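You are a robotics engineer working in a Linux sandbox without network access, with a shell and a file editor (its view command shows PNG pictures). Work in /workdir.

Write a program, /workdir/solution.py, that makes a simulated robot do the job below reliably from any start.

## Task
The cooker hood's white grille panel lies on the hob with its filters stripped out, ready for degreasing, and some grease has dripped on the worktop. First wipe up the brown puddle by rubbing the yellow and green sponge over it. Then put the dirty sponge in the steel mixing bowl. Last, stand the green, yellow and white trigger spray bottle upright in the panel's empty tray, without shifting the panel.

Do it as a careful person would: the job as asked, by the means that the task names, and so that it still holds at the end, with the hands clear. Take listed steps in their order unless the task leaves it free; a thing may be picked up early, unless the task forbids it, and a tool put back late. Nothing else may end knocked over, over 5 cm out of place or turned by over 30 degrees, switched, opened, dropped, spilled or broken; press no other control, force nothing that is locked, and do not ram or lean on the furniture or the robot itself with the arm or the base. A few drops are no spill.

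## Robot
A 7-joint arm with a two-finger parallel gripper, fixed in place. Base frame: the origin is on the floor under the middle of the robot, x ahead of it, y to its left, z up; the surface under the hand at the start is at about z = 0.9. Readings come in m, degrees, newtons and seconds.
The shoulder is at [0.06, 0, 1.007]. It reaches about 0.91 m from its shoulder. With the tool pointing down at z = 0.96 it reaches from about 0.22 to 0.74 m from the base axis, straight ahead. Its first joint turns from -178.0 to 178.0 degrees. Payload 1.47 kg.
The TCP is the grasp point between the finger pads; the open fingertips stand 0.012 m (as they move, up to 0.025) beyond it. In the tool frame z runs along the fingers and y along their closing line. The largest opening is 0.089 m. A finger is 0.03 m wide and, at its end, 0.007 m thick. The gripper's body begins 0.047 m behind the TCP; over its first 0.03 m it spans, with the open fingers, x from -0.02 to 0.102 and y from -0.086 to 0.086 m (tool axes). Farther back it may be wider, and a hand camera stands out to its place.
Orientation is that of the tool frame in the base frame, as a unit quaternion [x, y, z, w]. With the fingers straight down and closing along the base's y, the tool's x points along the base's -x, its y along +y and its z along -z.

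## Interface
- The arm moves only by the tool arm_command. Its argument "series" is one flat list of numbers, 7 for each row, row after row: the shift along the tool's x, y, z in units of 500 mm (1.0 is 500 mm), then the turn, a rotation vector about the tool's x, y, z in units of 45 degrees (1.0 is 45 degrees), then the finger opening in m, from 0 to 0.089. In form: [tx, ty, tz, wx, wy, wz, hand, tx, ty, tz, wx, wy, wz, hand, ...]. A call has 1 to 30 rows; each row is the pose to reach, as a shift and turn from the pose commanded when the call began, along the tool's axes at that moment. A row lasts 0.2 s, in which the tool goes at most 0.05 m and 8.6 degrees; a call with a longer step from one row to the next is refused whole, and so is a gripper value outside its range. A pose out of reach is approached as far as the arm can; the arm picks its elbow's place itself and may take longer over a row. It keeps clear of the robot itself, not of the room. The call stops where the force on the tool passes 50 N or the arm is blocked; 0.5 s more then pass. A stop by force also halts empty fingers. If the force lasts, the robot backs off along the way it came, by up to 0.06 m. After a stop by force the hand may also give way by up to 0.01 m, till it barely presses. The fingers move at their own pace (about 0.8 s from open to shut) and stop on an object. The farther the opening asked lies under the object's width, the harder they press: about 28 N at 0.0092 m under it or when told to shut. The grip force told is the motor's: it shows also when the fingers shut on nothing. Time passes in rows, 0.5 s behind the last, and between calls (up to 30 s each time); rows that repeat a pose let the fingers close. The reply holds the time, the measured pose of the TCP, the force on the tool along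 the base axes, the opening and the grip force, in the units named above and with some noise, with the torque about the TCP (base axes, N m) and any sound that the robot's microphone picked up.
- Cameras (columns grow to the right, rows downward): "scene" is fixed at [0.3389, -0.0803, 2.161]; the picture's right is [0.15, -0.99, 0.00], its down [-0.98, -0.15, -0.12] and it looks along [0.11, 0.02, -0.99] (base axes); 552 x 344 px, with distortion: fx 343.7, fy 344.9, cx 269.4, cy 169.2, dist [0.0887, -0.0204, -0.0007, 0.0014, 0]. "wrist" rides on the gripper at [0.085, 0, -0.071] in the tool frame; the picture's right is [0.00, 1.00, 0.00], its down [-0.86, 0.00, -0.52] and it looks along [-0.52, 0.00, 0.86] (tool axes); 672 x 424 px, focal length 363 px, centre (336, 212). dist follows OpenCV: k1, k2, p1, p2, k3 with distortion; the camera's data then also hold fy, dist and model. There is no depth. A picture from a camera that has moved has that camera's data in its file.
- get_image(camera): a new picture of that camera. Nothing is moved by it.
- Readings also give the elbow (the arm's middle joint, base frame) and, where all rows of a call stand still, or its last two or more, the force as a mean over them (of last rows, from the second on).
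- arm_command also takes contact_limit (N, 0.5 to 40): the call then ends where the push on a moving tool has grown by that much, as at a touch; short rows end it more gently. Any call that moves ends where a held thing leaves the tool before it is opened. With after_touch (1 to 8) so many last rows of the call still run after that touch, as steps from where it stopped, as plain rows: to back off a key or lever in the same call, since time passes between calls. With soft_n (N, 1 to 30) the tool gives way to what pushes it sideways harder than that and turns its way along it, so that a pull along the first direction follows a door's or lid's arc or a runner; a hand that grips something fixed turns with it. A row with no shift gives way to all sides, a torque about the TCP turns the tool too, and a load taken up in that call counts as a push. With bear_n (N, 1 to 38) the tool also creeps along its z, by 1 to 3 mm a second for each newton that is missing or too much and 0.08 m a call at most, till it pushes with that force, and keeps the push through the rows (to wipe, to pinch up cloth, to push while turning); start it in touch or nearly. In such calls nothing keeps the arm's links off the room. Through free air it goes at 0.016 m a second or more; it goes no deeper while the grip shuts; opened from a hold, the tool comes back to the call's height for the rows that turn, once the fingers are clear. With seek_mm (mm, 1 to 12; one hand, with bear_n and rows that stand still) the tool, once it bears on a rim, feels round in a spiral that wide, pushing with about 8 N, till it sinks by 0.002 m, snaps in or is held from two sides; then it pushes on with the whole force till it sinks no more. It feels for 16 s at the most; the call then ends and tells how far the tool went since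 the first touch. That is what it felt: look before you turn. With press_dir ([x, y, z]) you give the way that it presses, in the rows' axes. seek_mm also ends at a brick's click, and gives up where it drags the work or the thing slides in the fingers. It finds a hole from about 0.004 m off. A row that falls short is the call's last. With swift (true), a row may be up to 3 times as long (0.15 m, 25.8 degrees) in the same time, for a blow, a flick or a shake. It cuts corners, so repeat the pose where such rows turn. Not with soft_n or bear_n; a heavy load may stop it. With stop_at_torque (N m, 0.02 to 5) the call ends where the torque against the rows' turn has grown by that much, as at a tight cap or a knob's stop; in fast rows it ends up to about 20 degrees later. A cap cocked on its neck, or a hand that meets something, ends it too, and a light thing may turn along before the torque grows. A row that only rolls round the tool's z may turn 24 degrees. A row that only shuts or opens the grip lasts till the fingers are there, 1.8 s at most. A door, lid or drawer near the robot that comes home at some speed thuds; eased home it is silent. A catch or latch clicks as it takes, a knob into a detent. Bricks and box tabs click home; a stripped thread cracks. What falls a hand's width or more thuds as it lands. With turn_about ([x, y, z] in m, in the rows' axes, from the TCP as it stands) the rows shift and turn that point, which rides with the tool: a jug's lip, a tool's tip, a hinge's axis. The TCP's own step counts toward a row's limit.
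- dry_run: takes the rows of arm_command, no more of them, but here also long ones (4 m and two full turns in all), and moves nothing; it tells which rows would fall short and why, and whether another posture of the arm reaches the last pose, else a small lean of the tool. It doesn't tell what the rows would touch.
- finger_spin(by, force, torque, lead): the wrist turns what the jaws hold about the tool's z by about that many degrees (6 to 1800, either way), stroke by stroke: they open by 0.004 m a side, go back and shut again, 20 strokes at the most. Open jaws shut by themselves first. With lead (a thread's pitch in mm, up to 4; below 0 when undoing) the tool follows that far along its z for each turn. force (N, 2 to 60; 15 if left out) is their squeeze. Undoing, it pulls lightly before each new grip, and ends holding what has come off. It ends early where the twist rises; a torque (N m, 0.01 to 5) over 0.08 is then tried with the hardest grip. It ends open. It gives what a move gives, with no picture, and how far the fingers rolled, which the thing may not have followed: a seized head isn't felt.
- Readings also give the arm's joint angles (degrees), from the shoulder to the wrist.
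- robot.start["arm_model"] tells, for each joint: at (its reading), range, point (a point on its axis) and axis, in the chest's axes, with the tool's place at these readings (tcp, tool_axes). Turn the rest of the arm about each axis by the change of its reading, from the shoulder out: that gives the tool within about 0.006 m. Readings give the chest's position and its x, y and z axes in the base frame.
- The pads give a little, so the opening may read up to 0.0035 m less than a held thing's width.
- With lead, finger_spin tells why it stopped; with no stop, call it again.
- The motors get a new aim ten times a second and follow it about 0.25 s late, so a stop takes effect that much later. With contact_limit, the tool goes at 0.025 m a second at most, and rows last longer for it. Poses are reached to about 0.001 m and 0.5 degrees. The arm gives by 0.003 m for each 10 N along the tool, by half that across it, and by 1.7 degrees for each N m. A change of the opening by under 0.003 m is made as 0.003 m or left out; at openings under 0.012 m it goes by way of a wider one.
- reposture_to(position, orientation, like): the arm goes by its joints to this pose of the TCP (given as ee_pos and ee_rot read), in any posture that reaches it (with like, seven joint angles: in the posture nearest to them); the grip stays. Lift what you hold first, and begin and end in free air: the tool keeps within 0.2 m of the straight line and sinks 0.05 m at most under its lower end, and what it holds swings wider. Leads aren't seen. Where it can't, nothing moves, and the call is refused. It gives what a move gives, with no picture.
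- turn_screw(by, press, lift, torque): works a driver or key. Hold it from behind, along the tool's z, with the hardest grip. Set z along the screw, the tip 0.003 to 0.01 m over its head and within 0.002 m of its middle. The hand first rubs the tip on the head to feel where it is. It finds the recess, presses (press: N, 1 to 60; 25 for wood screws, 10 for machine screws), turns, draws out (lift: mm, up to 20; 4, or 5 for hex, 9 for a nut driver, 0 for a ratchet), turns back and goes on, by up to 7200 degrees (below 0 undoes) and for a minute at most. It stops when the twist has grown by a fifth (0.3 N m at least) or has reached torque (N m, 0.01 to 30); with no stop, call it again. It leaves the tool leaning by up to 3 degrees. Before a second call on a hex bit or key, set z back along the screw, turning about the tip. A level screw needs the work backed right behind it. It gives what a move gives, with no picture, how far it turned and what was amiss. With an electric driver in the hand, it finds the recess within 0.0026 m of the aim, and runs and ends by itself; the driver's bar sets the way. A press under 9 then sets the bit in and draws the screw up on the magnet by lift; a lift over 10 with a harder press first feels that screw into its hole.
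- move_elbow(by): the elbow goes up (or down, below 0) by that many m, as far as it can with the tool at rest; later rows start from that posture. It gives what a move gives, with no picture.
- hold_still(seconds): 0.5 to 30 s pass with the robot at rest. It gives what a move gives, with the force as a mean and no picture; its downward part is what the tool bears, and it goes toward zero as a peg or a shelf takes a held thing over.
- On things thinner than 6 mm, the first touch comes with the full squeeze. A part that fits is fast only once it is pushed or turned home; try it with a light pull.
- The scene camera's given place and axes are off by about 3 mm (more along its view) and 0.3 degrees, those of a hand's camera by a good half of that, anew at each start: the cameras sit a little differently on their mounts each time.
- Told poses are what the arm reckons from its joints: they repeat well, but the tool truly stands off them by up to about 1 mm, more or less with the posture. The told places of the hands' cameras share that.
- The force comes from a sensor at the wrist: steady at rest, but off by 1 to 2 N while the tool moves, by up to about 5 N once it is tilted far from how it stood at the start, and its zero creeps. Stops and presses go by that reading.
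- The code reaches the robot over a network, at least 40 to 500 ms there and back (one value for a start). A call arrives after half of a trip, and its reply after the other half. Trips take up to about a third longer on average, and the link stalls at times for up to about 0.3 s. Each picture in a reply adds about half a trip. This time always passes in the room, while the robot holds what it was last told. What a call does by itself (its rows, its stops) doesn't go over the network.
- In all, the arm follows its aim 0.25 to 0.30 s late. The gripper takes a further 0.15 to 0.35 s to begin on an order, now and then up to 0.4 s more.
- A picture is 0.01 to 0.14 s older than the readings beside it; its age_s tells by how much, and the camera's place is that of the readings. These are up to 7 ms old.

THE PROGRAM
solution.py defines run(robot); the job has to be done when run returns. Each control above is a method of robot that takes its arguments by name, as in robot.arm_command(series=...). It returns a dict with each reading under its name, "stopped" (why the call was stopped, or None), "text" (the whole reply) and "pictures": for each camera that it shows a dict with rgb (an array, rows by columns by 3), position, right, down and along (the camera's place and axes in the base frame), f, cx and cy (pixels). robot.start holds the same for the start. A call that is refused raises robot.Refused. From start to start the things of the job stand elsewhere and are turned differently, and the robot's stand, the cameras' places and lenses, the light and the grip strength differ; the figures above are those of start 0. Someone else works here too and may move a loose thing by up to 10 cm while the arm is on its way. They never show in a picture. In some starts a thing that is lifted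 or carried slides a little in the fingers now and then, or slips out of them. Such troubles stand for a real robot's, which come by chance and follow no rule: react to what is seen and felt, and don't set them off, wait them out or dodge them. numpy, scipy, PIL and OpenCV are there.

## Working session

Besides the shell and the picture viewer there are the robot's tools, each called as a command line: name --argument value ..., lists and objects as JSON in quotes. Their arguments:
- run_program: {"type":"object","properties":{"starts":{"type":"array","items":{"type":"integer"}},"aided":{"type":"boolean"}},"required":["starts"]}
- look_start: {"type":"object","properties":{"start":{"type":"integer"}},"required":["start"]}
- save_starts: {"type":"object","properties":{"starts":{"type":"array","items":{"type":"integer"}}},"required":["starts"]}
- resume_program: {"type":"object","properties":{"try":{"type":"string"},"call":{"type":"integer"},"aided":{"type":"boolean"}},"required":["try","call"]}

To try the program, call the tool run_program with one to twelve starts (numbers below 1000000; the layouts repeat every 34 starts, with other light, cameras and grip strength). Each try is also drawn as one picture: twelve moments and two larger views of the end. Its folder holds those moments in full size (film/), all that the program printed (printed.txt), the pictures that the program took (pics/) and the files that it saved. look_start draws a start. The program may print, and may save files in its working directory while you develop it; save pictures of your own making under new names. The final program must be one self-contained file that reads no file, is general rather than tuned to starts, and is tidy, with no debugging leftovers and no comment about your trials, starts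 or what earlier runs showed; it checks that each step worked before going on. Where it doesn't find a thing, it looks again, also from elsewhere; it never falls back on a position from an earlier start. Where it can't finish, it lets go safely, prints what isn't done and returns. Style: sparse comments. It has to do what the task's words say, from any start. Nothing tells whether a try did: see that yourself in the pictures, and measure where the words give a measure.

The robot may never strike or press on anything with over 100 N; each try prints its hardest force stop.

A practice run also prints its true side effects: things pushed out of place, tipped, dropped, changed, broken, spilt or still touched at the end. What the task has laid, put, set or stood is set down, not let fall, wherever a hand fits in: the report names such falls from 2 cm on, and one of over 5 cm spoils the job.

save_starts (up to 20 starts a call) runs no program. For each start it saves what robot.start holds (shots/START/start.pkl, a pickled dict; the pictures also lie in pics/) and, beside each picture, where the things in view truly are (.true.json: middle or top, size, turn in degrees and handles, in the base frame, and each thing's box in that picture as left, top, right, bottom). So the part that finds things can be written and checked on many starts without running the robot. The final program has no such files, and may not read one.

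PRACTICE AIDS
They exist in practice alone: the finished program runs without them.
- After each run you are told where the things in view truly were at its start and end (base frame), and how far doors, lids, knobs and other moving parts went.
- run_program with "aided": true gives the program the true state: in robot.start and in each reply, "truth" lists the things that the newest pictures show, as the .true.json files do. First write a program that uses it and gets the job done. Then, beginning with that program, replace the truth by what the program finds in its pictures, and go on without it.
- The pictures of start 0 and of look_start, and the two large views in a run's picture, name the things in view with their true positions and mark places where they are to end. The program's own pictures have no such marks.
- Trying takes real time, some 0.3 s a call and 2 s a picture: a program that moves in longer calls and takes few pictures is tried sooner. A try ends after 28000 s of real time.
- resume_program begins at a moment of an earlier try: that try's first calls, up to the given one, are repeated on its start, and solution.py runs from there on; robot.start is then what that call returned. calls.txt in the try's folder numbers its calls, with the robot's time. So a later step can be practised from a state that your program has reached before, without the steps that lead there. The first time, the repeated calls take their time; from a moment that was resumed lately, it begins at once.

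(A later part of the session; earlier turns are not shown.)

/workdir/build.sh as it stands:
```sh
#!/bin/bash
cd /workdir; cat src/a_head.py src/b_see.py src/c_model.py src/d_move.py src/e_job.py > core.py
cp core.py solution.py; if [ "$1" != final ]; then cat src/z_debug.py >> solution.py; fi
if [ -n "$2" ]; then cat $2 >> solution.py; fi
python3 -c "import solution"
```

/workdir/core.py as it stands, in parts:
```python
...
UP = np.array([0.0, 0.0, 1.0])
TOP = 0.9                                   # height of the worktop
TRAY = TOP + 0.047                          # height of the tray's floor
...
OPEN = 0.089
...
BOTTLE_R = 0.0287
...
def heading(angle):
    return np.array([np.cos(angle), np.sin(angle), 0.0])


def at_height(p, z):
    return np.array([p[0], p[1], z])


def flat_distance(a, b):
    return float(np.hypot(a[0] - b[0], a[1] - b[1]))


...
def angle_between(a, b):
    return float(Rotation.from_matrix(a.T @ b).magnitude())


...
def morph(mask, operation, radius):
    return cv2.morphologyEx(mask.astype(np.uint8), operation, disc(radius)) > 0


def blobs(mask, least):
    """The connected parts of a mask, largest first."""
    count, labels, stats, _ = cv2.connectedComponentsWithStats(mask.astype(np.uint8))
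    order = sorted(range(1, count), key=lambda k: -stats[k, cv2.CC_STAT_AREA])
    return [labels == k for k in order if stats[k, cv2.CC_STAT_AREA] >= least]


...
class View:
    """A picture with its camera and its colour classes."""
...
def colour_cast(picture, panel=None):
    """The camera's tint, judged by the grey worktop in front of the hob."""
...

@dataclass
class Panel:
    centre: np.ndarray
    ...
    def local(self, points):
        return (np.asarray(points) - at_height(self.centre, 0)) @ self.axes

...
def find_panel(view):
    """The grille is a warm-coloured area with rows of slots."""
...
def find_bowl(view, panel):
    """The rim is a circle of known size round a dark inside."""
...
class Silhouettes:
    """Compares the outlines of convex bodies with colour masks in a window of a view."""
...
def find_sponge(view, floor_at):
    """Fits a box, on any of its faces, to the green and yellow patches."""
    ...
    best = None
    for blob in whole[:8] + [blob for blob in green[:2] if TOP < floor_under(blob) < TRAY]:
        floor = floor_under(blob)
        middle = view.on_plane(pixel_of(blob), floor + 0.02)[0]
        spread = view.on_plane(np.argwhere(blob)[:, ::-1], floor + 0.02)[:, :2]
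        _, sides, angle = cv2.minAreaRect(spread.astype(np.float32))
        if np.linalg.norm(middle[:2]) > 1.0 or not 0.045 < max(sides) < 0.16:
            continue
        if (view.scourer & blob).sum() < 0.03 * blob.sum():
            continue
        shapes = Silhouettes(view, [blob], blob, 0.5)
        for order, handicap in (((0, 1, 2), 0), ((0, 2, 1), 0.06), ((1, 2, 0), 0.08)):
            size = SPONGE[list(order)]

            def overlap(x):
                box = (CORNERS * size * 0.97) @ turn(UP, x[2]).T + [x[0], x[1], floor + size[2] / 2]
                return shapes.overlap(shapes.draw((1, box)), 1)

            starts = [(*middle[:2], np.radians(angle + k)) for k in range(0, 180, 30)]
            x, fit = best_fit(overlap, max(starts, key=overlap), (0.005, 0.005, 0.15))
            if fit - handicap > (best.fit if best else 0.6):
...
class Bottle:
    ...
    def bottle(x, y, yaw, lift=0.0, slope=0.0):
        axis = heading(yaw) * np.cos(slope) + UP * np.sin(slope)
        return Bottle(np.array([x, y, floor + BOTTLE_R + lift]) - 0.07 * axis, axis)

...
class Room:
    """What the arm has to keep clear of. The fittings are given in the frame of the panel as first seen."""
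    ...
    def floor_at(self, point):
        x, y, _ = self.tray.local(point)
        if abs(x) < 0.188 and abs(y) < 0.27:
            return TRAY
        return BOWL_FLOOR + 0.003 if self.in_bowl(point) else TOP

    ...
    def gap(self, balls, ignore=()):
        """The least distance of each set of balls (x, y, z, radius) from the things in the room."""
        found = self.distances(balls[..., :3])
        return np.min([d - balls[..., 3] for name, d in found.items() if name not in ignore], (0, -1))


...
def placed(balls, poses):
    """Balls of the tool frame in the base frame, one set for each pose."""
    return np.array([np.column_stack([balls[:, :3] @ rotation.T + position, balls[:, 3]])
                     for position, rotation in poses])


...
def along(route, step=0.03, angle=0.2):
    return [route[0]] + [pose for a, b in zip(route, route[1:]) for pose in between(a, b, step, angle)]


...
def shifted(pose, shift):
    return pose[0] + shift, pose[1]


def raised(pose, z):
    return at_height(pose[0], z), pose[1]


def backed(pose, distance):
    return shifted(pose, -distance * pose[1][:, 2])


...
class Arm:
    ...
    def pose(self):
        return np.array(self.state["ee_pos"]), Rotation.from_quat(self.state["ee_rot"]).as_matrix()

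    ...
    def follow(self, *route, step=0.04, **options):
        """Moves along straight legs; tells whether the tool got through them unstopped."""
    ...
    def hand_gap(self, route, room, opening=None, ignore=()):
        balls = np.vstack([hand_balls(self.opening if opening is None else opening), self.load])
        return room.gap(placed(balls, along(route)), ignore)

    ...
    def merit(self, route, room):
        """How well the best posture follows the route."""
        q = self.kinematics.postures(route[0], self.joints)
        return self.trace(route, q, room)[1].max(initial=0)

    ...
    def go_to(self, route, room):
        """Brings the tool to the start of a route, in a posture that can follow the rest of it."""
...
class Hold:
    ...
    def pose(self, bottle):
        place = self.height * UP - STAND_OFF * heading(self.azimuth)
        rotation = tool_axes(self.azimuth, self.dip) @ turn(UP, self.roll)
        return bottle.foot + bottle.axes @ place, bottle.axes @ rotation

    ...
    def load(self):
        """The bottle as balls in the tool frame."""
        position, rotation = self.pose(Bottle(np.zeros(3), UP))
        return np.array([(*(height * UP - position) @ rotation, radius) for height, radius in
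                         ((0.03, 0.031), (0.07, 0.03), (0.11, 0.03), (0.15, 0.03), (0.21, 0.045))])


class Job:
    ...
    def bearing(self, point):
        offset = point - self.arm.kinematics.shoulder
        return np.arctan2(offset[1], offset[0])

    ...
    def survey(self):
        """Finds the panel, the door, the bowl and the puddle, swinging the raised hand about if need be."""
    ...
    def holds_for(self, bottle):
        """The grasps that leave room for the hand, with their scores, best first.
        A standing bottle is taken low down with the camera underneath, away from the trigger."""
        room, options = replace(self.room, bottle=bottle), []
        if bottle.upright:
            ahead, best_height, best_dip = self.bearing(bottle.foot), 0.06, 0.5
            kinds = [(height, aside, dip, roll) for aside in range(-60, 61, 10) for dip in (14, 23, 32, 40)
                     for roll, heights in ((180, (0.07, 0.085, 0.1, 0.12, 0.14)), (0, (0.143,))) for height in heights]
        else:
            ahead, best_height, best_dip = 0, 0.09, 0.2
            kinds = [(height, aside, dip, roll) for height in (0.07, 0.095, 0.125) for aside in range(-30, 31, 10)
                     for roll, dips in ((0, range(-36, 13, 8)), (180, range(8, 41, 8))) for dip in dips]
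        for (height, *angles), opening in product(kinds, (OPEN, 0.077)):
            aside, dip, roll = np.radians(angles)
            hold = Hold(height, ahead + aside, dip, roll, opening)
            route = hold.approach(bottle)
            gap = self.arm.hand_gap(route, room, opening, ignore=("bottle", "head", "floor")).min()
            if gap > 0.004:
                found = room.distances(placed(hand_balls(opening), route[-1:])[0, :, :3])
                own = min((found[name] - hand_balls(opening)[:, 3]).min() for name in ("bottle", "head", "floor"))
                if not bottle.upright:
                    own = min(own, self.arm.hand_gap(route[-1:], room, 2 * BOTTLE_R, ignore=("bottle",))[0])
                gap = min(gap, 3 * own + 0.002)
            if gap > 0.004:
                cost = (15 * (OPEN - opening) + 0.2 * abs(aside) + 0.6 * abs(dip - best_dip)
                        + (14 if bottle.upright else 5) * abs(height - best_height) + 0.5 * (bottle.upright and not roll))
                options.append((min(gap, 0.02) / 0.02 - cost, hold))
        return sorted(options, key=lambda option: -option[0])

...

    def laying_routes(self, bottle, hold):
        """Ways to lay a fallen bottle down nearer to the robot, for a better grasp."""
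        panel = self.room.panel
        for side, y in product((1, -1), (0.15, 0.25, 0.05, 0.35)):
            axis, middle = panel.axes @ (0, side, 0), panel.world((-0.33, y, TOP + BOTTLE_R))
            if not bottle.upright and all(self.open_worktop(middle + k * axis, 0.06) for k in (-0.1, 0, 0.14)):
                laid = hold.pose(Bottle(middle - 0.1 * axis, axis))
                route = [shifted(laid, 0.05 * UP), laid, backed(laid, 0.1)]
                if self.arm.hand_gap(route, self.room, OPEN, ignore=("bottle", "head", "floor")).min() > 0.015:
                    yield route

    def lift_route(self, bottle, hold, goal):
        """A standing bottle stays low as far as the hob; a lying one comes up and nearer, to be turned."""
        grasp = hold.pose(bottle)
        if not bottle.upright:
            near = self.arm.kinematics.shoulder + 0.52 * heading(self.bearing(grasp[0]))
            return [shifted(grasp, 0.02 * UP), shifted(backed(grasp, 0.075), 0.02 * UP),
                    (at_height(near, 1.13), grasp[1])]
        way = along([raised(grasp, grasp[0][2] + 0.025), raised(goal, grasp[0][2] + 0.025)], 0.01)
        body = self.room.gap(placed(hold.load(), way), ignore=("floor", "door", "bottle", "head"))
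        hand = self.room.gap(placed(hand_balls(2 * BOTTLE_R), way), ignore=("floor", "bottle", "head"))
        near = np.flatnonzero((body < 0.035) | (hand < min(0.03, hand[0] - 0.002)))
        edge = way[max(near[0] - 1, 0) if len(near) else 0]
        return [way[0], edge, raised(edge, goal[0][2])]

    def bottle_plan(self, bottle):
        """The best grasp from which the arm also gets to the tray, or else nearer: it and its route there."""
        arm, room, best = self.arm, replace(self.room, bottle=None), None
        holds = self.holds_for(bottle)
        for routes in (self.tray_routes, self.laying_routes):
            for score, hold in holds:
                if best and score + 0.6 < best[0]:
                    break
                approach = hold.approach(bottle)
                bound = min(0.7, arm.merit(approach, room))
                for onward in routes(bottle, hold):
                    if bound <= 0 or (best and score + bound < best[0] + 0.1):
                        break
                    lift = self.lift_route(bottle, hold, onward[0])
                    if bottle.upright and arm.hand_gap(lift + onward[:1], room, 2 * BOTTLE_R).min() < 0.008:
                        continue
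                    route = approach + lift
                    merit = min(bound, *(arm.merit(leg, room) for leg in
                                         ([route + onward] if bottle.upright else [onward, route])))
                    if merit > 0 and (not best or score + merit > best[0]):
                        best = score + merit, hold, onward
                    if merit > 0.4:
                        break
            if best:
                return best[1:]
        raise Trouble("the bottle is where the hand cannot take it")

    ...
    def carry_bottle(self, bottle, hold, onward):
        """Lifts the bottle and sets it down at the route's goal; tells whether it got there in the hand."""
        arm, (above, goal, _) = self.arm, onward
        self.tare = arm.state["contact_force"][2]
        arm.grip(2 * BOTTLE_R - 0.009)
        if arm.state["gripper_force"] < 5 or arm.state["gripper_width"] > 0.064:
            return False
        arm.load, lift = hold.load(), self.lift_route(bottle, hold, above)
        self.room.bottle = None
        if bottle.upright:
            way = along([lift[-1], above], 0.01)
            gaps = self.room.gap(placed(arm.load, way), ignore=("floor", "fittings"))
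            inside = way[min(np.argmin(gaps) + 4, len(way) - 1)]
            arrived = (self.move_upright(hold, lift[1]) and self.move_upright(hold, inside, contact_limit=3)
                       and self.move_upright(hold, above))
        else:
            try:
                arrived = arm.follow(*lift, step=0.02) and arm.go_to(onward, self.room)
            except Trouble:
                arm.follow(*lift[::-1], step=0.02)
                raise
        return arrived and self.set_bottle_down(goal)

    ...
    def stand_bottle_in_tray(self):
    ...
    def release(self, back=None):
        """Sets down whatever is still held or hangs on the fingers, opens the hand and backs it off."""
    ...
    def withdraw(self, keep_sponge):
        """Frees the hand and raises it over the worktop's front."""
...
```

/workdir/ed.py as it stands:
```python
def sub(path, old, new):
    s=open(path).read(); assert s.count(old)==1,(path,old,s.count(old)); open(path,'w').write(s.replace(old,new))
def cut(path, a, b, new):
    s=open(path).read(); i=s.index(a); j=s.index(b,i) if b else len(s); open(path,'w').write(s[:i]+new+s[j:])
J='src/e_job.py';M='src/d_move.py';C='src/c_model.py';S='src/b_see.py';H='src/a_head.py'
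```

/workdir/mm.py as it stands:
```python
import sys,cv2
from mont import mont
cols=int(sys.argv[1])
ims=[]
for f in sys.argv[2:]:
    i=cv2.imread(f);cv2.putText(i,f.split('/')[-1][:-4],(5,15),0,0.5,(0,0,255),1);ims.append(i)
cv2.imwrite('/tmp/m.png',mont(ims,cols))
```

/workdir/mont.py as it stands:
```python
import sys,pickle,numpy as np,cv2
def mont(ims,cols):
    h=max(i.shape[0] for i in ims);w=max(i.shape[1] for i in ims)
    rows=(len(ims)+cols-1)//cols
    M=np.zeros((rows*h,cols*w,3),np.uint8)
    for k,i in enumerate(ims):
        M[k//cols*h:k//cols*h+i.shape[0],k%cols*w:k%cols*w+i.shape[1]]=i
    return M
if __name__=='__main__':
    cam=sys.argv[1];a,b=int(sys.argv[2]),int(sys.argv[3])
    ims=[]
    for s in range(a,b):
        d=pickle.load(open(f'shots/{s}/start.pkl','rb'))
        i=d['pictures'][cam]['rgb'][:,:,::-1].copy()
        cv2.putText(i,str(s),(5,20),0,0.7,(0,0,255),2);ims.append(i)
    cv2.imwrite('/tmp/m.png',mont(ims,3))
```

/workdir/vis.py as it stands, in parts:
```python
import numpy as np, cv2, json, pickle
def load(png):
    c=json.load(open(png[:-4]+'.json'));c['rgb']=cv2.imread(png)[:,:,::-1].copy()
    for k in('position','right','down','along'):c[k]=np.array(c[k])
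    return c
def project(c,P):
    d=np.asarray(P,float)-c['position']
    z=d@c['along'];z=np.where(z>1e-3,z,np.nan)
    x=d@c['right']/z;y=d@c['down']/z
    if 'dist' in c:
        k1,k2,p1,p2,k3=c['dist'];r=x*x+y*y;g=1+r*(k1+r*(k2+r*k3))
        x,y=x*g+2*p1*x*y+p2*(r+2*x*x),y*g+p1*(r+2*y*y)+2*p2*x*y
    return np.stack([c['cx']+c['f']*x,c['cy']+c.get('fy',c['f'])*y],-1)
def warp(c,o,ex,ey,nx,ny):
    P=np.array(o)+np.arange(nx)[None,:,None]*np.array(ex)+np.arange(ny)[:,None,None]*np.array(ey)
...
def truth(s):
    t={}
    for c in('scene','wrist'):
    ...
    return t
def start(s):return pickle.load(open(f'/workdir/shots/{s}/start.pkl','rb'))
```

View /workdir/runs/026_start9/film.png

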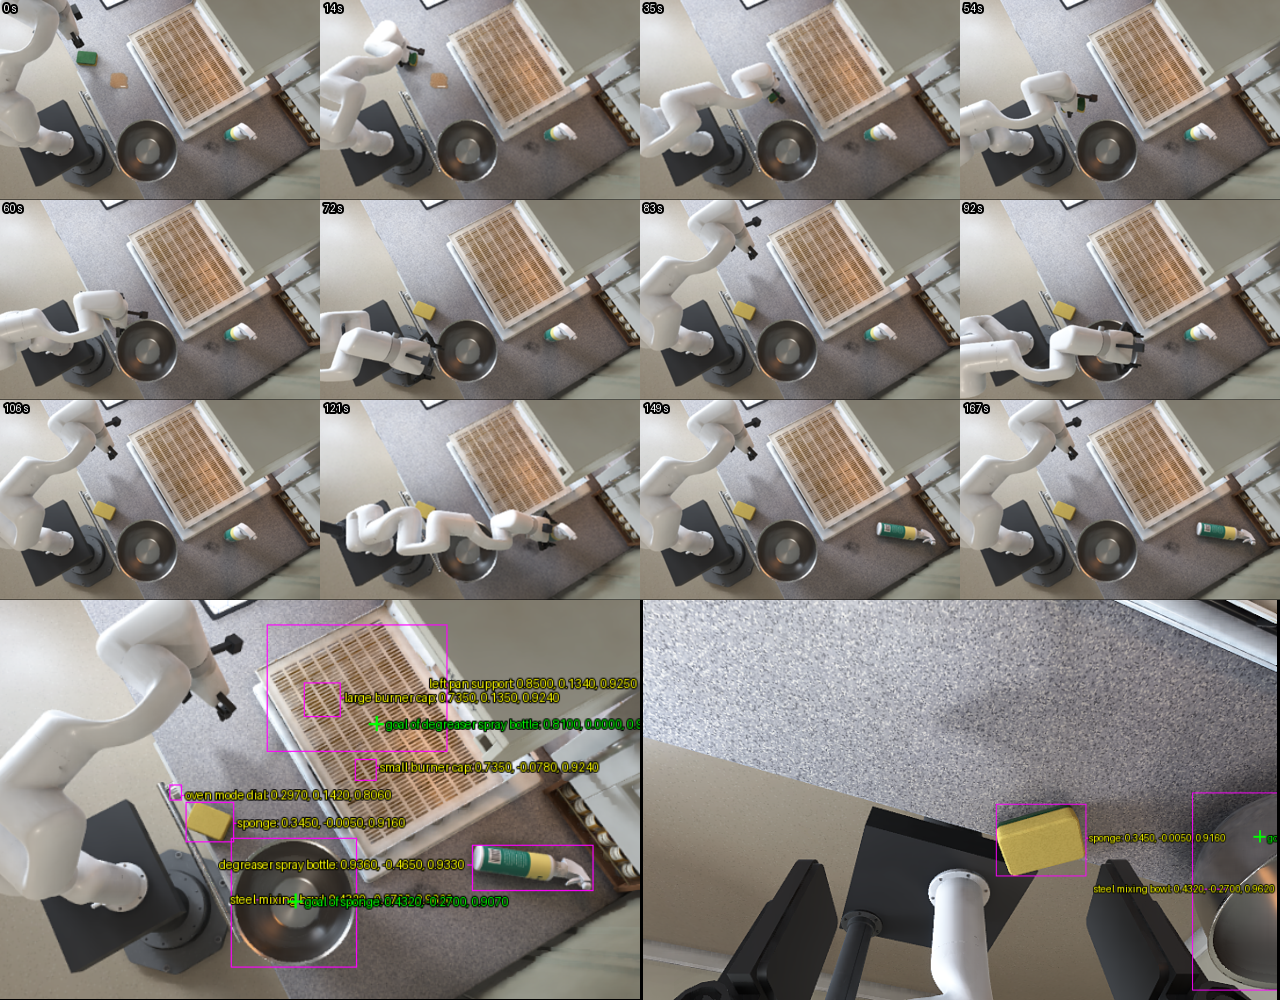

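```bash
cd /workdir; tail -32 runs/026_start9/calls.txt | cut -c1-160 | head -22; cat > solution.py <<'E'
def run(robot):
    print({k: robot.start[k] for k in ('time_s','ee_pos','contact_force','gripper_width','stopped') if k in robot.start}, robot.start.get('text'))
    robot.get_image(camera='wrist'); robot.get_image(camera='scene')
    r = robot.hold_still(seconds=2); print(r['text'])
    robot.get_image(camera='wrist')
E
```

```text
70 100.8 s get_image
71 101.0 s get_image
72 103.3 s arm_command
73 103.4 s get_image
74 105.8 s arm_command
75 105.8 s get_image
76 106.1 s get_image
77 106.2 s get_image
78 114.7 s reposture_to
79 114.8 s get_image
80 116.8 s arm_command
81 116.8 s get_image
82 120.8 s arm_command
83 122.5 s arm_command
84 122.5 s get_image
85 123.8 s arm_command
86 124.8 s arm_command
87 124.9 s get_image
88 127.1 s arm_command
89 128.5 s arm_command
90 130.7 s arm_command
91 130.8 s get_image
```

resume_program --try "026_start9" --call 88

```text
start 9: the program ran to its end; ended at 130 s after 4 calls; force stops 0; side effects: spray tipped; sponge was dropped, not set down; sponge was let fall 15 cm into its place; picture: runs/027_start9/film.png
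truly, at the start (base frame, m): sponge middle [0.39, 0.278, 0.916]; steel mixing bowl middle [0.432, -0.27, 0.962], turned -172.0 degrees; degreaser spray bottle middle [0.804, -0.407, 1.019], turned 99.0 degrees; grille panel tray top [0.81, 0.0, 0.947], turned -90.0 degrees
truly, at the end (base frame, m): sponge middle [0.345, -0.005, 0.916]; steel mixing bowl middle [0.432, -0.27, 0.962], turned -172.0 degrees; degreaser spray bottle middle [0.936, -0.465, 0.933], turned 52.0 degrees; grille panel tray top [0.81, 0.0, 0.947], turned -90.0 degrees; back left knob middle [0.821, -0.262, 0.92], turned to 0.0 degrees (shut 0.0, open 170.0); back right knob middle [0.899, -0.262, 0.92], turned to 0.0 degrees (shut 0.0, open 170.0); kitchen door middle [0.756, -0.647, 0.988], turned to 90.0 degrees (shut 0.0, open 90.0); spray trigger middle [0.992, -0.534, 0.948], turned to -0.0 degrees (shut 0.0, open 20.0); mint jar middle [1.112, -0.374, 1.105], turned -146.0 degrees; basil jar middle [1.112, -0.416, 1.105], turned -115.0 degrees; thyme jar cap middle [1.111, -0.366, 1.016], turned -118.0 degrees; oregano jar cap middle [1.112, -0.408, 1.016], turned -122.0 degrees; cloves jar cap middle [1.111, -0.449, 1.016], turned -142.0 degrees; rosemary jar middle [1.111, -0.456, 1.105], turned -113.0 degrees; mint jar cap middle [1.112, -0.374, 1.148], turned -146.0 degrees; basil jar cap middle [1.112, -0.416, 1.148], turned -115.0 degrees
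truly, parts that move: oven mode dial turns from 0 (shut) to 270 (open) degrees: 0 at the start, 0 to 0 on the way, 0 at the end; top drawer unit drawer slides from 0 (shut) to 475 (open) mm: 0 at the start, 0 to 0 on the way, 0 at the end; front left knob turns from 0 (shut) to 170 (open) degrees: 0 at the start, 0 to 0 on the way, 0 at the end; front right knob turns from 0 (shut) to 170 (open) degrees: 0 at the start, 0 to 0 on the way, 0 at the end; oven door turns from 0 (shut) to 88 (open) degrees: -0 at the start, -0 to -0 on the way, -0 at the end; back left knob turns from 0 (shut) to 170 (open) degrees: 0 at the start, 0 to 0 on the way, 0 at the end; kitchen door turns from 0 (shut) to 90 (open) degrees: 90 at the start, 90 to 90 on the way, 90 at the end; back right knob turns from 0 (shut) to 170 (open) degrees: 0 at the start, 0 to 0 on the way, 0 at the end
{'time_s': 127.1, 'ee_pos': [0.7944, -0.3906, 1.0686], 'contact_force': [0.3, -0.7, 0.3], 'gripper_width': 0.0483, 'stopped': 'stopped in row 5: the held thing left the tool; the commanded pose is now the measured one'} time_s: 127.1
ee_pos: [0.7944, -0.3906, 1.0686]
ee_rot: [0.295, 0.855, -0.138, 0.403]
contact_force: [0.3, -0.7, 0.3]
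moment: [0.08, 0.05, 0.05]
gripper_width: 0.0483
gripper_force: 0.1
joint angles: [-23.5, 45.1, -6.0, 58.8, -11.5, 27.1, -159.8]
elbow: [0.2819, -0.1021, 1.177]
joints allow a turn about the tool's z of: [360.0, -20.0]
chest position: [0.0001, 0.0001, 1.007]
chest axes: [[1.0, 0.0, 0.0], [0.0, 1.0, 0.0], [0.0, 0.0, 1.0]]
stopped in row 5: the held thing left the tool; the commanded pose is now the measured one
time_s: 129.9
ee_pos: [0.7944, -0.3906, 1.0685]
ee_rot: [0.296, 0.855, -0.139, 0.403]
contact_force: [0.1, -0.6, 0.1]
mean force: [0.2, -0.52, 0.24]
moment: [0.05, 0.02, 0.04]
gripper_width: 0.0483
gripper_force: 0.0
joint angles: [-23.5, 45.1, -5.9, 58.7, -11.5, 27.2, -159.8]
elbow: [0.2819, -0.1021, 1.177]
chest position: [0.0001, 0.0001, 1.007]
chest axes: [[1.0, 0.0, 0.0], [0.0, 1.0, 0.0], [0.0, 0.0, 1.0]]
```

```bash
cd /workdir; ls runs/027_start9/pics runs/027_start9/film; ls runs/026_start9/pics | tail -24 | grep png | tr '\n' ' '; ls runs/026_start9/pics | grep wrist.png | tail -8
```

```text
runs/027_start9/film:
00_0s.png
01_14s.png
02_29s.png
03_40s.png
04_50s.png
05_63s.png
06_69s.png
07_80s.png
08_91s.png
09_103s.png
10_121s.png
11_130s.png

runs/027_start9/pics:
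109_wrist.json
109_wrist.png
110_scene.json
110_scene.png
112_wrist.json
112_wrist.png
086_scene.png 089_wrist.png 091_wrist.png 095_wrist.png 098_wrist.png 103_scene.png 104_wrist.png 106_wrist.png 109_scene.png 110_scene.png 111_scene.png 113_wrist.png 082_wrist.png
089_wrist.png
091_wrist.png
095_wrist.png
098_wrist.png
104_wrist.png
106_wrist.png
113_wrist.png
```

```bash
cd /workdir; python3 mm.py 2 runs/026_start9/pics/095_wrist.png runs/026_start9/pics/098_wrist.png runs/027_start9/pics/109_wrist.png runs/026_start9/pics/106_wrist.png && echo ok
```

```text
ok
```

View /tmp/m.png

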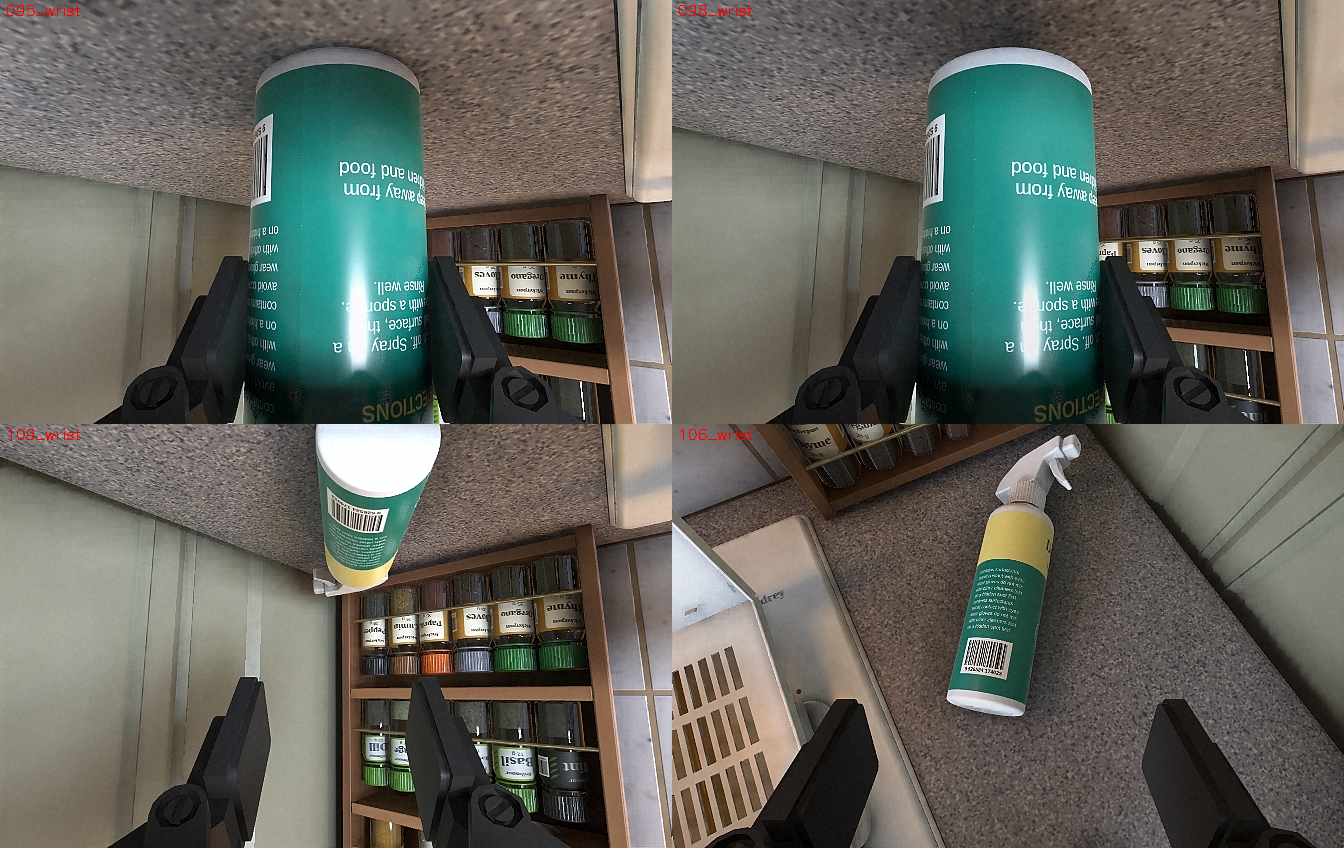

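```bash
cd /workdir; cat tplan.py; nproc
```

```text
import sys,time,numpy as np
from multiprocessing import Pool
from core import *
from vis import start,truth
class Stub:
    Refused=type('Refused',(Exception,),{})
    def __init__(s,n): s.start=start(n)
def job(n):
    j=Job(Stub(n));j.survey();return j
mode=sys.argv[1]
def one(n):
    j=job(n);rng=np.random.default_rng(n);room=j.room;room.wall=room.wall or -0.625;out=[]
    t=truth(n);B=t['degreaser spray bottle'];b0=at_height(np.array(B['centre'])+.0095*heading(np.radians(B['yaw'])),TOP)
    for k in range(int(sys.argv[2])):
        while True:
            if mode=='up':
                b=Bottle(b0+(k>0)*rng.uniform(0.03,0.1)*heading(rng.uniform(0,7)),UP)
                balls=np.array([[*(b.foot+UP*h),r] for h,r in((0.01,.029),(.06,.029),(.12,.029),(.22,.04))])
            else:
                p=b0+(room.panel.centre-b0)*rng.uniform(0,1)+rng.normal(0,0.03,3);fl=room.floor_at(p)
                b=Bottle(at_height(p,fl+BOTTLE_R),heading(rng.uniform(0,7)))
                balls=np.array([[*(b.foot+b.axis*h),.026] for h in(0.02,.06,.1,.14,.18,.22)])
                if any(room.floor_at(x[:3])!=fl for x in balls):continue
            if replace(room,bottle=None).gap(balls,ignore=('floor',))>0 or (k==0 and mode=='up'):break
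        room.bottle=b;t0=time.process_time()
        try:h,o=j.bottle_plan(b);r=(1,h.height,round(np.degrees(h.azimuth-(j.bearing(b.foot) if b.upright else 0))),round(np.degrees(h.dip)),round(np.degrees(h.roll)),h.opening,'tray' if abs(o[1][1][2,2])<0.7 else 'lay')
        except Trouble:r=(0,)
        rel=round(np.degrees((np.arctan2(b.axis[1],b.axis[0])-j.bearing(b.middle)+np.pi)%(2*np.pi)-np.pi))
        out.append((n,k,np.round(room.panel.local(b.middle),2).tolist(),round(flat_distance(b.middle,j.arm.kinematics.shoulder),2),rel,r,round(time.process_time()-t0,1)))
    return out
with Pool(2) as p:R=sum(p.map(one,[n for n in range(34)]),[])
ok=[r for r in R if r[5][0]];print(len(ok),'of',len(R),'time max',max(r[6] for r in R),'mean',np.mean([r[6] for r in R]))
for r in [r for r in R if not r[5][0]][:30]:print(*r)
from collections import Counter
for i in range(1,7):print(Counter(r[5][i] for r in ok).most_common())
2
```

```bash
cd /workdir; ./build.sh; time python3 - lie 4 < tplan.py
```

```text
131 of 136 time max 18.1 mean 5.560294117647059
2 1 [0.09, 0.09, 0.98] 0.9 57 (0,) 12.2
9 2 [-0.03, -0.48, 0.93] 0.86 -83 (0,) 13.2
10 3 [-0.02, -0.43, 0.93] 0.87 -19 (0,) 17.9
14 0 [-0.01, -0.55, 0.93] 0.91 53 (0,) 7.9
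29 1 [0.05, -0.46, 0.93] 0.89 -67 (0,) 14.2
[(0.095, 91), (0.07, 33), (0.125, 7)]
[(0, 31), (-10, 28), (-20, 28), (10, 20), (20, 14), (-30, 9), (30, 1)]
[(16, 30), (12, 26), (4, 22), (-4, 12), (-36, 12), (-12, 10), (-20, 10), (-28, 5), (24, 3), (32, 1)]
[(0, 97), (180, 34)]
[(0.089, 131)]
[('tray', 110), ('lay', 21)]
real	6m54.:00s
user	12m51.331s
sys	0m1.840s
```

```bash
cd /workdir; cat > /tmp/e.py <<'E'
from ed import *
sub(S,'''        if (view.scourer & blob).sum() < 0.03 * blob.sum():
            continue
        shapes = Silhouettes(view, [blob], blob, 0.5)
        for order, handicap in (((0, 1, 2), 0), ((0, 2, 1), 0.06), ((1, 2, 0), 0.08)):
''','''        shapes, faces = Silhouettes(view, [blob], blob, 0.5), (((0, 1, 2), 0), ((0, 2, 1), 0.06), ((1, 2, 0), 0.08))
        if (view.scourer & blob).sum() < 0.03 * blob.sum():
            faces = (((0, 1, 2), 0.14),)
        for order, handicap in faces:
''')
E
python3 - < /tmp/e.py; ./build.sh; cat > /tmp/t3.py <<'E'
from vis import *
import glob,sys
from core import *
import core
from multiprocessing import Pool
def one(d):
    p0=load(f'{d}/pics/000_wrist.png'); s0=load(f'{d}/pics/000_scene.png')
    panel=find_panel(View(s0,colour_cast(s0)))
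    if not panel: return ''
    room=Room(panel,panel); room.bowl=find_bowl(View(s0),panel)
    out=[]
    for f in sorted(glob.glob(f'{d}/pics/*png')):
        p=load(f); v=View(p,colour_cast(p0 if 'wrist' in f else s0,panel))
        if '026_start9' not in d:
            # hide the true sponge
            for b in blobs(morph(v.scourer|v.foam,cv2.MORPH_CLOSE,2),40):
                if (v.scourer&b).sum()>=0.03*b.sum(): v.scourer&=~b; v.foam&=~b
        s=find_sponge(v,room.floor_at)
        if s: out.append(f.split('/')[-1][:5]+(f' {np.round(s.centre*1000).astype(int)} {np.degrees(s.yaw)%180:.0f} {s.fit:.2f}'))
    return d+' '+'; '.join(out) if out else ''
with Pool(2) as p:
    for r in p.map(one,['runs/026_start9']+sorted(glob.glob('runs/02[01]_start*'))):
        if r: print(r)
E
python3 - < /tmp/t3.py
```

```text
runs/026_start9 000_s [388 277 916] 144 0.92; 000_w [392 281 916] 144 0.91; 001_s [388 277 916] 144 0.93; 002_s [388 277 916] 145 0.93; 005_w [390 277 916] 145 0.89; 042_s [343  -9 916] 128 0.81; 044_w [343  -5 916] 129 0.80; 045_s [343  -9 916] 128 0.81; 048_s [343  -9 916] 127 0.80; 051_s [343  -9 916] 127 0.81; 054_s [343  -9 916] 128 0.81; 057_s [343  -9 916] 128 0.81; 061_s [343  -9 916] 128 0.81; 062_s [343  -8 916] 128 0.80; 065_s [343  -9 916] 127 0.81; 067_w [342  -6 916] 129 0.80; 068_s [343  -9 916] 128 0.81; 071_s [343  -9 916] 127 0.81; 074_s [343  -9 916] 128 0.80; 077_s [343  -9 916] 127 0.81; 080_s [343  -9 916] 128 0.80; 084_s [343  -9 916] 128 0.80; 085_s [343  -8 916] 128 0.80; 086_s [343  -9 916] 128 0.81; 109_s [343  -8 916] 128 0.80; 110_s [343  -9 916] 127 0.81; 111_s [343  -9 916] 128 0.80
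```

```bash
cd /workdir; cat > /tmp/e.py <<'E'
from ed import *
sub(J,'''                     for roll, dips in ((0, range(-36, 13, 8)), (180, range(8, 41, 8))) for dip in dips]
''','''                     for roll, dips in ((0, range(-36, 13, 8)), (180, range(8, 41, 8))) for dip in dips]
            kinds += product((0.03, 0.055), range(-30, 31, 10), (-36, -46, -56, -64), (0,))
''')
sub(J,'''    def laying_routes(self, bottle, hold):
''','''    def dragging_routes(self, bottle, hold):
        """Ways to draw a bottle that lies far off nearer, just clear of what it lies on."""
        if abs(bottle.axis[2]) > 0.1 or flat_distance(bottle.middle, self.arm.kinematics.shoulder) < 0.74:
            return
        grasp = hold.pose(bottle)
        ignore = ("bottle", "head", "floor", "fittings" if bottle.foot[2] > TRAY else "")
        for distance, aside in product((0.18, 0.12, 0.06), (0, 0.35, -0.35, 0.7, -0.7, 1.0, -1.0)):
            laid = shifted(grasp, -distance * heading(self.bearing(bottle.middle) + aside))
            route = [shifted(laid, 0.005 * UP), laid, backed(laid, 0.08)]
            body = self.room.gap(placed(hold.load(), along([grasp, laid], 0.015)), ignore)
            hand = self.arm.hand_gap([grasp, *route], self.room, OPEN, ignore)
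            if body.min() > min(body[0], 0.01) - 0.002 and hand.min() > min(hand[0], 0.012) - 0.001:
                yield route

    def laying_routes(self, bottle, hold):
''')
sub(J,'''        """A standing bottle stays low as far as the hob; a lying one comes up and nearer, to be turned."""
        grasp = hold.pose(bottle)
        if not bottle.upright:
''','''        """A standing bottle stays low as far as the hob; a lying one is dragged, or comes up to be turned."""
        grasp = hold.pose(bottle)
        if not bottle.upright and goal[0][2] < grasp[0][2] + 0.01 and angle_between(grasp[1], goal[1]) < 0.25:
            return [raised(grasp, goal[0][2]), goal]
        if not bottle.upright:
''')
sub(J,'''        holds = self.holds_for(bottle)
        for routes in (self.tray_routes, self.laying_routes):
            for score, hold in holds:
                if best and score + 0.6 < best[0]:
                    break
                approach = hold.approach(bottle)
                bound = min(0.7, arm.merit(approach, room))
                for onward in routes(bottle, hold):
''','''        holds, bounds = self.holds_for(bottle), {}
        for routes in (self.tray_routes, self.dragging_routes, self.laying_routes):
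            for score, hold in holds:
                if best and score + 0.6 < best[0]:
                    break
                approach = hold.approach(bottle)
                bound = bounds[hold] = bounds[hold] if hold in bounds else min(0.7, arm.merit(approach, room))
                for onward in routes(bottle, hold) if bound > 0 else ():
''')
sub(J,"                    if bound <= 0 or (best and score + bound < best[0] + 0.1):","                    if best and score + bound < best[0] + 0.1:")
sub(J,"@dataclass\nclass Hold:","@dataclass(frozen=True)\nclass Hold:")
sub(J,"arrived = arm.follow(*lift, step=0.02) and arm.go_to(onward, self.room)","arrived = arm.follow(*lift, step=0.02) and (lift[-1] is above or arm.go_to(onward, self.room))")
E
python3 - < /tmp/e.py; ./build.sh; cat > tlie.py <<'E'
import sys,time,numpy as np
from multiprocessing import Pool
from core import *
from vis import start,truth
class Stub:
    Refused=type('Refused',(Exception,),{})
    def __init__(s,n): s.start=start(n)
def one(n):
    j=Job(Stub(n));j.survey();rng=np.random.default_rng(n+int(sys.argv[2]));room=j.room;room.wall=room.wall or -0.625;out=[]
    t=truth(n);B=t['degreaser spray bottle'];b0=at_height(np.array(B['centre'])+.0095*heading(np.radians(B['yaw'])),TOP)
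    for k in range(int(sys.argv[1])):
        while True:
            p=b0+(room.panel.centre-b0)*np.clip(rng.uniform(-0.3,1.1),0,1)+rng.normal(0,0.015,3)
            ax=heading(j.bearing(p)+rng.normal(0,1.0));p=p+0.04*ax;fl=room.floor_at(p)
            b=Bottle(at_height(p,fl+BOTTLE_R),ax)
            balls=np.array([[*(b.foot+b.axis*h),.026] for h in(0.02,.06,.1,.14,.18,.22)])
            if any(room.floor_at(x[:3])!=fl for x in balls):continue
            if replace(room,bottle=None).gap(balls,ignore=('floor',))>0:break
        rel=round(np.degrees((np.arctan2(b.axis[1],b.axis[0])-j.bearing(b.middle)+np.pi)%(2*np.pi)-np.pi))
        head=(n,k,np.round(room.panel.local(b.middle),2).tolist(),round(flat_distance(b.middle,j.arm.kinematics.shoulder),2),rel);steps=[];tm=0
        for _ in range(5):
            room.bottle=b;t0=time.process_time()
            try:h,o=j.bottle_plan(b)
            except Trouble:steps.append('FAIL');break
            tm=max(tm,time.process_time()-t0)
            R=o[1][1]@h.pose(Bottle(np.zeros(3),UP))[1].T;foot=o[1][0]-R@h.pose(Bottle(np.zeros(3),UP))[0]
            kind='tray' if R[2,2]>0.9 else 'drag' if o[0][0][2]-o[1][0][2]<0.01 else 'lay'
            steps.append(f'{kind}({h.height},{np.degrees(h.azimuth):.0f},{np.degrees(h.dip):.0f},{np.degrees(h.roll):.0f}'+(f',{flat_distance(foot,b.foot):.2f})' if kind=='drag' else ')'))
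            if kind=='tray':break
            b=Bottle(foot,R[:,2])
        out.append((head,steps,round(tm)))
    return out
with Pool(2) as p:R=sum(p.map(one,range(34),1),[])
from collections import Counter
print(Counter(' '.join(s.split('(')[0] for s in r[1]) for r in R),'tmax',max(r[2] for r in R))
for r in R:
    if len(r[1])>1 or r[1]==['FAIL']:print(*r[0],*r[1],r[2])
E
time python3 - 2 0 < tlie.py
```

```text
Counter({'tray': 36, 'drag tray': 25, 'drag drag tray': 2, 'FAIL': 2, 'drag drag drag tray': 2, 'lay tray': 1}) tmax 21
1 0 [0.06, -0.4, 0.93] 0.91 -12 drag(0.03,20,-36,0,0.18) drag(0.095,0,-20,0,0.18) tray(0.095,0,4,0) 12
1 1 [0.05, -0.46, 0.93] 0.93 32 FAIL 0
2 0 [0.07, -0.48, 0.93] 0.85 -20 drag(0.07,10,-36,0,0.18) tray(0.095,20,4,0) 8
2 1 [0.07, -0.14, 0.98] 0.83 39 drag(0.07,-10,-36,0,0.18) tray(0.095,-20,4,0) 8
3 1 [0.1, -0.09, 0.98] 0.86 50 drag(0.03,-20,-36,0,0.18) tray(0.095,-10,-4,0) 6
4 1 [-0.0, -0.48, 0.93] 0.88 12 drag(0.03,0,-36,0,0.18) tray(0.095,-10,-12,0) 8
5 1 [0.04, -0.21, 0.98] 0.82 10 drag(0.07,-10,-28,0,0.18) tray(0.095,0,-12,0) 10
7 1 [0.01, -0.38, 0.93] 0.85 5 drag(0.07,10,-36,0,0.18) tray(0.095,-20,-4,0) 8
8 1 [-0.04, -0.5, 0.93] 0.82 9 drag(0.07,-10,-20,0,0.12) tray(0.07,0,-4,0) 7
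10 0 [0.02, -0.4, 0.93] 0.89 31 drag(0.03,-10,-46,0,0.18) tray(0.07,-30,-4,0) 8
10 1 [0.0, -0.5, 0.93] 0.93 -7 FAIL 0
12 1 [0.08, -0.45, 0.93] 0.85 -52 drag(0.03,20,-36,0,0.06) tray(0.095,30,4,0) 7
13 1 [0.07, -0.5, 0.93] 0.92 -11 drag(0.03,10,-46,0,0.06) drag(0.03,10,-36,0,0.12) drag(0.07,0,-28,0,0.18) tray(0.07,0,4,0) 8
14 1 [-0.03, -0.44, 0.93] 0.83 -31 drag(0.07,10,-28,0,0.18) tray(0.095,10,-4,0) 9
16 1 [-0.03, -0.4, 0.93] 0.79 27 drag(0.07,0,-20,0,0.18) tray(0.095,0,4,0) 12
17 0 [-0.04, -0.53, 0.93] 0.91 34 drag(0.03,-10,-46,0,0.18) tray(0.07,-20,4,0) 6
17 1 [-0.03, -0.51, 0.93] 0.91 27 drag(0.03,-10,-46,0,0.18) tray(0.095,-20,-12,0) 7
18 0 [0.01, -0.4, 0.93] 0.84 54 drag(0.055,-20,-36,0,0.18) tray(0.095,-20,4,0) 9
18 1 [-0.01, -0.54, 0.93] 0.9 34 drag(0.03,-10,-46,0,0.18) tray(0.07,-20,4,0) 5
21 0 [0.08, 0.09, 0.98] 0.84 41 drag(0.07,-10,-36,0,0.18) tray(0.095,-10,4,0) 8
23 0 [0.0, -0.5, 0.93] 0.82 12 drag(0.07,0,-28,0,0.18) tray(0.095,0,4,0) 9
24 0 [-0.05, -0.5, 0.93] 0.82 21 drag(0.07,0,-28,0,0.12) tray(0.07,-20,4,0) 9
24 1 [0.03, -0.38, 0.93] 0.82 13 drag(0.07,10,-28,0,0.18) tray(0.095,-20,4,0) 8
25 0 [0.09, -0.49, 0.93] 0.82 -36 drag(0.07,10,-28,0,0.18) tray(0.07,10,12,0) 7
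25 1 [0.09, -0.47, 0.93] 0.82 -45 drag(0.07,10,-36,0,0.18) tray(0.095,10,12,0) 7
27 1 [0.05, -0.43, 0.93] 0.86 -52 drag(0.07,20,-36,0,0.12) tray(0.07,20,-4,0) 8
28 0 [0.02, -0.45, 0.93] 0.85 -22 drag(0.07,10,-36,0,0.06) drag(0.07,0,-20,0,0.18) tray(0.095,0,-4,0) 11
29 0 [0.03, 0.12, 0.98] 0.84 53 drag(0.03,-10,-36,0,0.18) tray(0.07,-10,-4,0) 9
30 1 [0.07, -0.48, 0.93] 0.91 -34 lay(0.03,20,-56,0) tray(0.095,0,16,180) 7
31 0 [0.07, 0.11, 0.98] 0.89 38 drag(0.03,-10,-46,0,0.18) tray(0.125,-30,4,0) 10
31 1 [0.08, 0.09, 0.98] 0.89 31 drag(0.03,-10,-46,0,0.18) tray(0.095,-30,4,0) 12
33 0 [0.04, -0.4, 0.93] 0.91 -27 drag(0.03,10,-46,0,0.06) drag(0.07,10,-36,0,0.06) drag(0.07,0,-28,0,0.06) tray(0.095,30,-12,0) 10
real	5m7.446s
user	9m38.420s
sys	0m1.683s
```

```bash
cd /workdir; cat t_resume.py; cat t_bottle.py
```

```text
_whole = _run
def _resumed(robot):
    import pickle
    print(sorted(robot.start))
    robot.start = pickle.load(open('/workdir/shots/1004/start.pkl', 'rb'))
    now = robot.hold_still(seconds=0.5)
    init = Job.__init__
    def patched(self, r):
        init(self, r); self.arm.state = now
    Job.__init__ = patched
    _whole(robot)
_run = _resumed


_sl = Job.slide
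def _slide(self, hold):
    s = _sl(self, hold); _Spy.log.append(f'      slide {s:.3f} {hold.height} {np.degrees(hold.dip):.0f}'); return s
Job.slide = _slide
def _bottle_only(robot):
    job = Job(robot); job.survey()
    for last in (False, True):
        try:
            job.stand_bottle_in_tray(); break
        except (Trouble, robot.Refused) as t:
            print('trouble', t); job.withdraw(False)
_run = _bottle_only
```

```bash
cd /workdir; cat > t_resume_b.py <<'E'


def _resumed(robot):
    import pickle
    robot.start = pickle.load(open(f'/workdir/shots/{SHOT}/start.pkl', 'rb'))
    job = Job(robot); job.survey()
    job.arm.state = robot.hold_still(seconds=0.5)
    job.release()
    for last in (False, True):
        try:
            job.stand_bottle_in_tray(); break
        except (Trouble, robot.Refused) as t:
            print('trouble', t); job.withdraw(False)
_run = _resumed
E
(echo; echo "SHOT=9"; cat t_resume_b.py) > /tmp/td.py; ./build.sh dbg /tmp/td.py
```

```text
(no output)
```

resume_program --try "026_start9" --call 88

```text
start 9: the program ran to its end; ended at 166 s after 26 calls; force stops 0; side effects: sponge was dropped, not set down; sponge was let fall 15 cm into its place; picture: runs/028_start9/film.png
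truly, at the start (base frame, m): sponge middle [0.39, 0.278, 0.916]; steel mixing bowl middle [0.432, -0.27, 0.962], turned -172.0 degrees; degreaser spray bottle middle [0.804, -0.407, 1.019], turned 99.0 degrees; grille panel tray top [0.81, 0.0, 0.947], turned -90.0 degrees
truly, at the end (base frame, m): sponge middle [0.345, -0.005, 0.916]; steel mixing bowl middle [0.432, -0.27, 0.962], turned -172.0 degrees; degreaser spray bottle middle [0.81, -0.012, 1.067], turned 128.0 degrees; grille panel tray top [0.81, 0.0, 0.947], turned -90.0 degrees; spray trigger middle [0.824, -0.031, 1.153], turned to -0.0 degrees (shut 0.0, open 20.0); small burner cap middle [0.735, -0.078, 0.924], turned -90.0 degrees; large burner cap middle [0.735, 0.135, 0.924], turned -90.0 degrees; hood grille panel middle [0.832, 0.0, 0.998], turned -90.0 degrees; right pan support middle [0.848, -0.083, 0.925], turned -90.0 degrees; left pan support middle [0.85, 0.134, 0.925], turned -90.0 degrees; front left knob middle [0.665, -0.262, 0.92], turned to 0.0 degrees (shut 0.0, open 170.0); front right knob middle [0.743, -0.262, 0.92], turned to 0.0 degrees (shut 0.0, open 170.0); medium burner cap middle [0.96, -0.078, 0.924], turned -90.0 degrees; back left knob middle [0.821, -0.262, 0.92], turned to 0.0 degrees (shut 0.0, open 170.0); medium burner cap middle [0.96, 0.135, 0.924], turned -90.0 degrees; back right knob middle [0.899, -0.262, 0.92], turned to 0.0 degrees (shut 0.0, open 170.0)
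truly, parts that move: back left knob turns from 0 (shut) to 170 (open) degrees: 0 at the start, 0 to 0 on the way, 0 at the end; back right knob turns from 0 (shut) to 170 (open) degrees: 0 at the start, 0 to 0 on the way, 0 at the end; kitchen door turns from 0 (shut) to 90 (open) degrees: 90 at the start, 90 to 90 on the way, 90 at the end; spray trigger turns from 0 (shut) to 20 (open) degrees: -0 at the start, -0 to -0 on the way, -0 at the end; left slide bolt slides from 0 (shut) to 12 (open) mm: 0 at the start, 0 to 0 on the way, 0 at the end; front left knob turns from 0 (shut) to 170 (open) degrees: 0 at the start, 0 to 0 on the way, 0 at the end; front right knob turns from 0 (shut) to 170 (open) degrees: 0 at the start, 0 to 0 on the way, 0 at the end
```

```bash
cd /workdir; grep -v "img \|find_bowl" runs/028_start9/log.txt | cut -c1-210 | tail -32
```

```text
      find_panel -> Panel(centre=([ 0.805, -0.006,  0.947]), yaw=(-0.0017842442321764108))
      find_wall -> -0.6200000000000002
      find_bottle -> Bottle(foot=([ 0.799, -0.4  ,  0.9  ]), axis=([0., 0., 1.]), fit=(0.7475974474982294))
      find_puddle -> 584 pts
      find_puddle -> 681 pts
1 t128.2 c0.5 hold_ _resumed n0 {'seconds': 0.5} p[0.794,-0.391,1.067] F[0.1,-0.2,-4.3] M[0.06,0.06,0.01] w0.0575 g25.7 q[-24,45,-6,59,-11,27,-160]  
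2 t129.7 c0.0 arm_c grip n1  p[0.794,-0.39,1.068] F[0.4,-0.7,0.2] M[0.07,0.06,0.03] w0.0884 g0.1 q[-24,45,-6,59,-11,27,-160]  
3 t131.9 c0.0 arm_c release n8  p[0.728,-0.338,1.148] F[-0.1,-0.6,-0.2] M[0.05,-0.03,0.07] w0.0884 g0.2 q[-20,23,-7,81,-15,28,-157]  
      find_panel -> Panel(centre=([ 0.805, -0.004,  0.947]), yaw=(-0.002622378921797803))
      find_bottle -> Bottle(foot=([ 0.799, -0.403,  0.9  ]), axis=([0., 0., 1.]), fit=(0.73800519824117))
7 t136.8 c3.1 arm_c go_to n3  p[0.671,-0.301,1.129] F[0.3,-0.3,0.5] M[0.05,0.06,0.01] w0.0884 g0.0 q[-16,10,-10,101,-24,22,-148]  
      find_bottle -> Bottle(foot=([ 0.806, -0.405,  0.9  ]), axis=([0., 0., 1.]), fit=(0.9480665823963264))
9 t138.9 c0.1 arm_c close_in n6  p[0.756,-0.366,1.044] F[0.2,-0.6,-0.1] M[0.05,0.01,0.05] w0.0884 g0.0 q[-21,34,-8,80,-19,18,-152]  
      find_bottle -> Bottle(foot=([ 0.804, -0.404,  0.9  ]), axis=([0., 0., 1.]), fit=(0.7153774593668604))
11 t143.0 c0.2 arm_c close_in n3 {'contact_limit': 3} p[0.794,-0.397,1.0] F[0.1,-0.4,0.4] M[0.07,0.03,0.03] w0.0884 g0.1 q[-23,48,-7,64,-14,19,-156]  
12 t144.4 c0.0 arm_c grip n1  p[0.794,-0.397,1.001] F[0.2,-0.9,0.7] M[0.04,0.02,0.04] w0.0575 g24.5 q[-23,48,-7,64,-14,19,-156]  
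14 t145.8 c0.1 arm_c move_upright n3  p[0.795,-0.397,1.025] F[0.4,-0.7,-4.5] M[0.09,0.07,0.03] w0.0575 g25.1 q[-24,47,-6,62,-14,22,-157]  
15 t147.1 c0.0 arm_c move_upright n3  p[0.795,-0.367,1.024] F[-0.1,-0.5,-4.4] M[0.07,0.03,0.06] w0.0575 g24.3 q[-22,43,-6,68,-15,20,-156]  
17 t148.9 c0.0 arm_c move_upright n5  p[0.795,-0.367,1.082] F[-0.1,-0.5,-4.1] M[0.09,0.05,0.05] w0.0575 g25.0 q[-23,42,-4,62,-14,28,-159]  
18 t154.9 c0.0 arm_c move_upright n8 {'contact_limit': 3} p[0.794,-0.23,1.082] F[-0.1,-0.8,-4.1] M[0.11,0.06,0.08] w0.0575 g24.9 q[-18,29,1,83,-18,20,-158]  
20 t156.2 c0.0 arm_c move_upright n2  p[0.794,-0.23,1.082] F[0.0,-0.6,-4.1] M[0.09,0.08,0.06] w0.0575 g24.0 q[-18,29,1,83,-18,20,-158]  
21 t159.7 c0.0 arm_c move_upright n14  p[0.792,-0.004,1.082] F[-0.2,-0.7,-4.3] M[0.06,0.06,0.06] w0.0575 g24.8 q[-6,21,7,94,-21,16,-158]  
22 t162.1 c0.0 arm_c set_bottle_down n5 {'contact_limit': 3} p[0.794,-0.005,1.05] F[0.7,0.0,-1.8] M[0.02,0.06,-0.01] w0.0575 g24.2 q[-5,23,5,97,-24,11,-155] stopped in row 5: the force on the tool changed by as
23 t163.7 c0.0 arm_c grip n1  p[0.794,-0.005,1.05] F[0.3,-0.4,0.3] M[0.04,0.07,0.04] w0.0888 g0.1 q[-5,23,5,97,-24,11,-155]  
24 t166.1 c0.0 arm_c release n9  p[0.674,0.006,1.108] F[0.3,-0.5,0.5] M[0.06,0.1,0.06] w0.0888 g0.1 q[-7,-3,7,121,-16,13,-161]  
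      find_bottle -> Bottle(foot=([ 0.81 , -0.005,  0.947]), axis=([0., 0., 1.]), fit=(0.9055959157977764))
```

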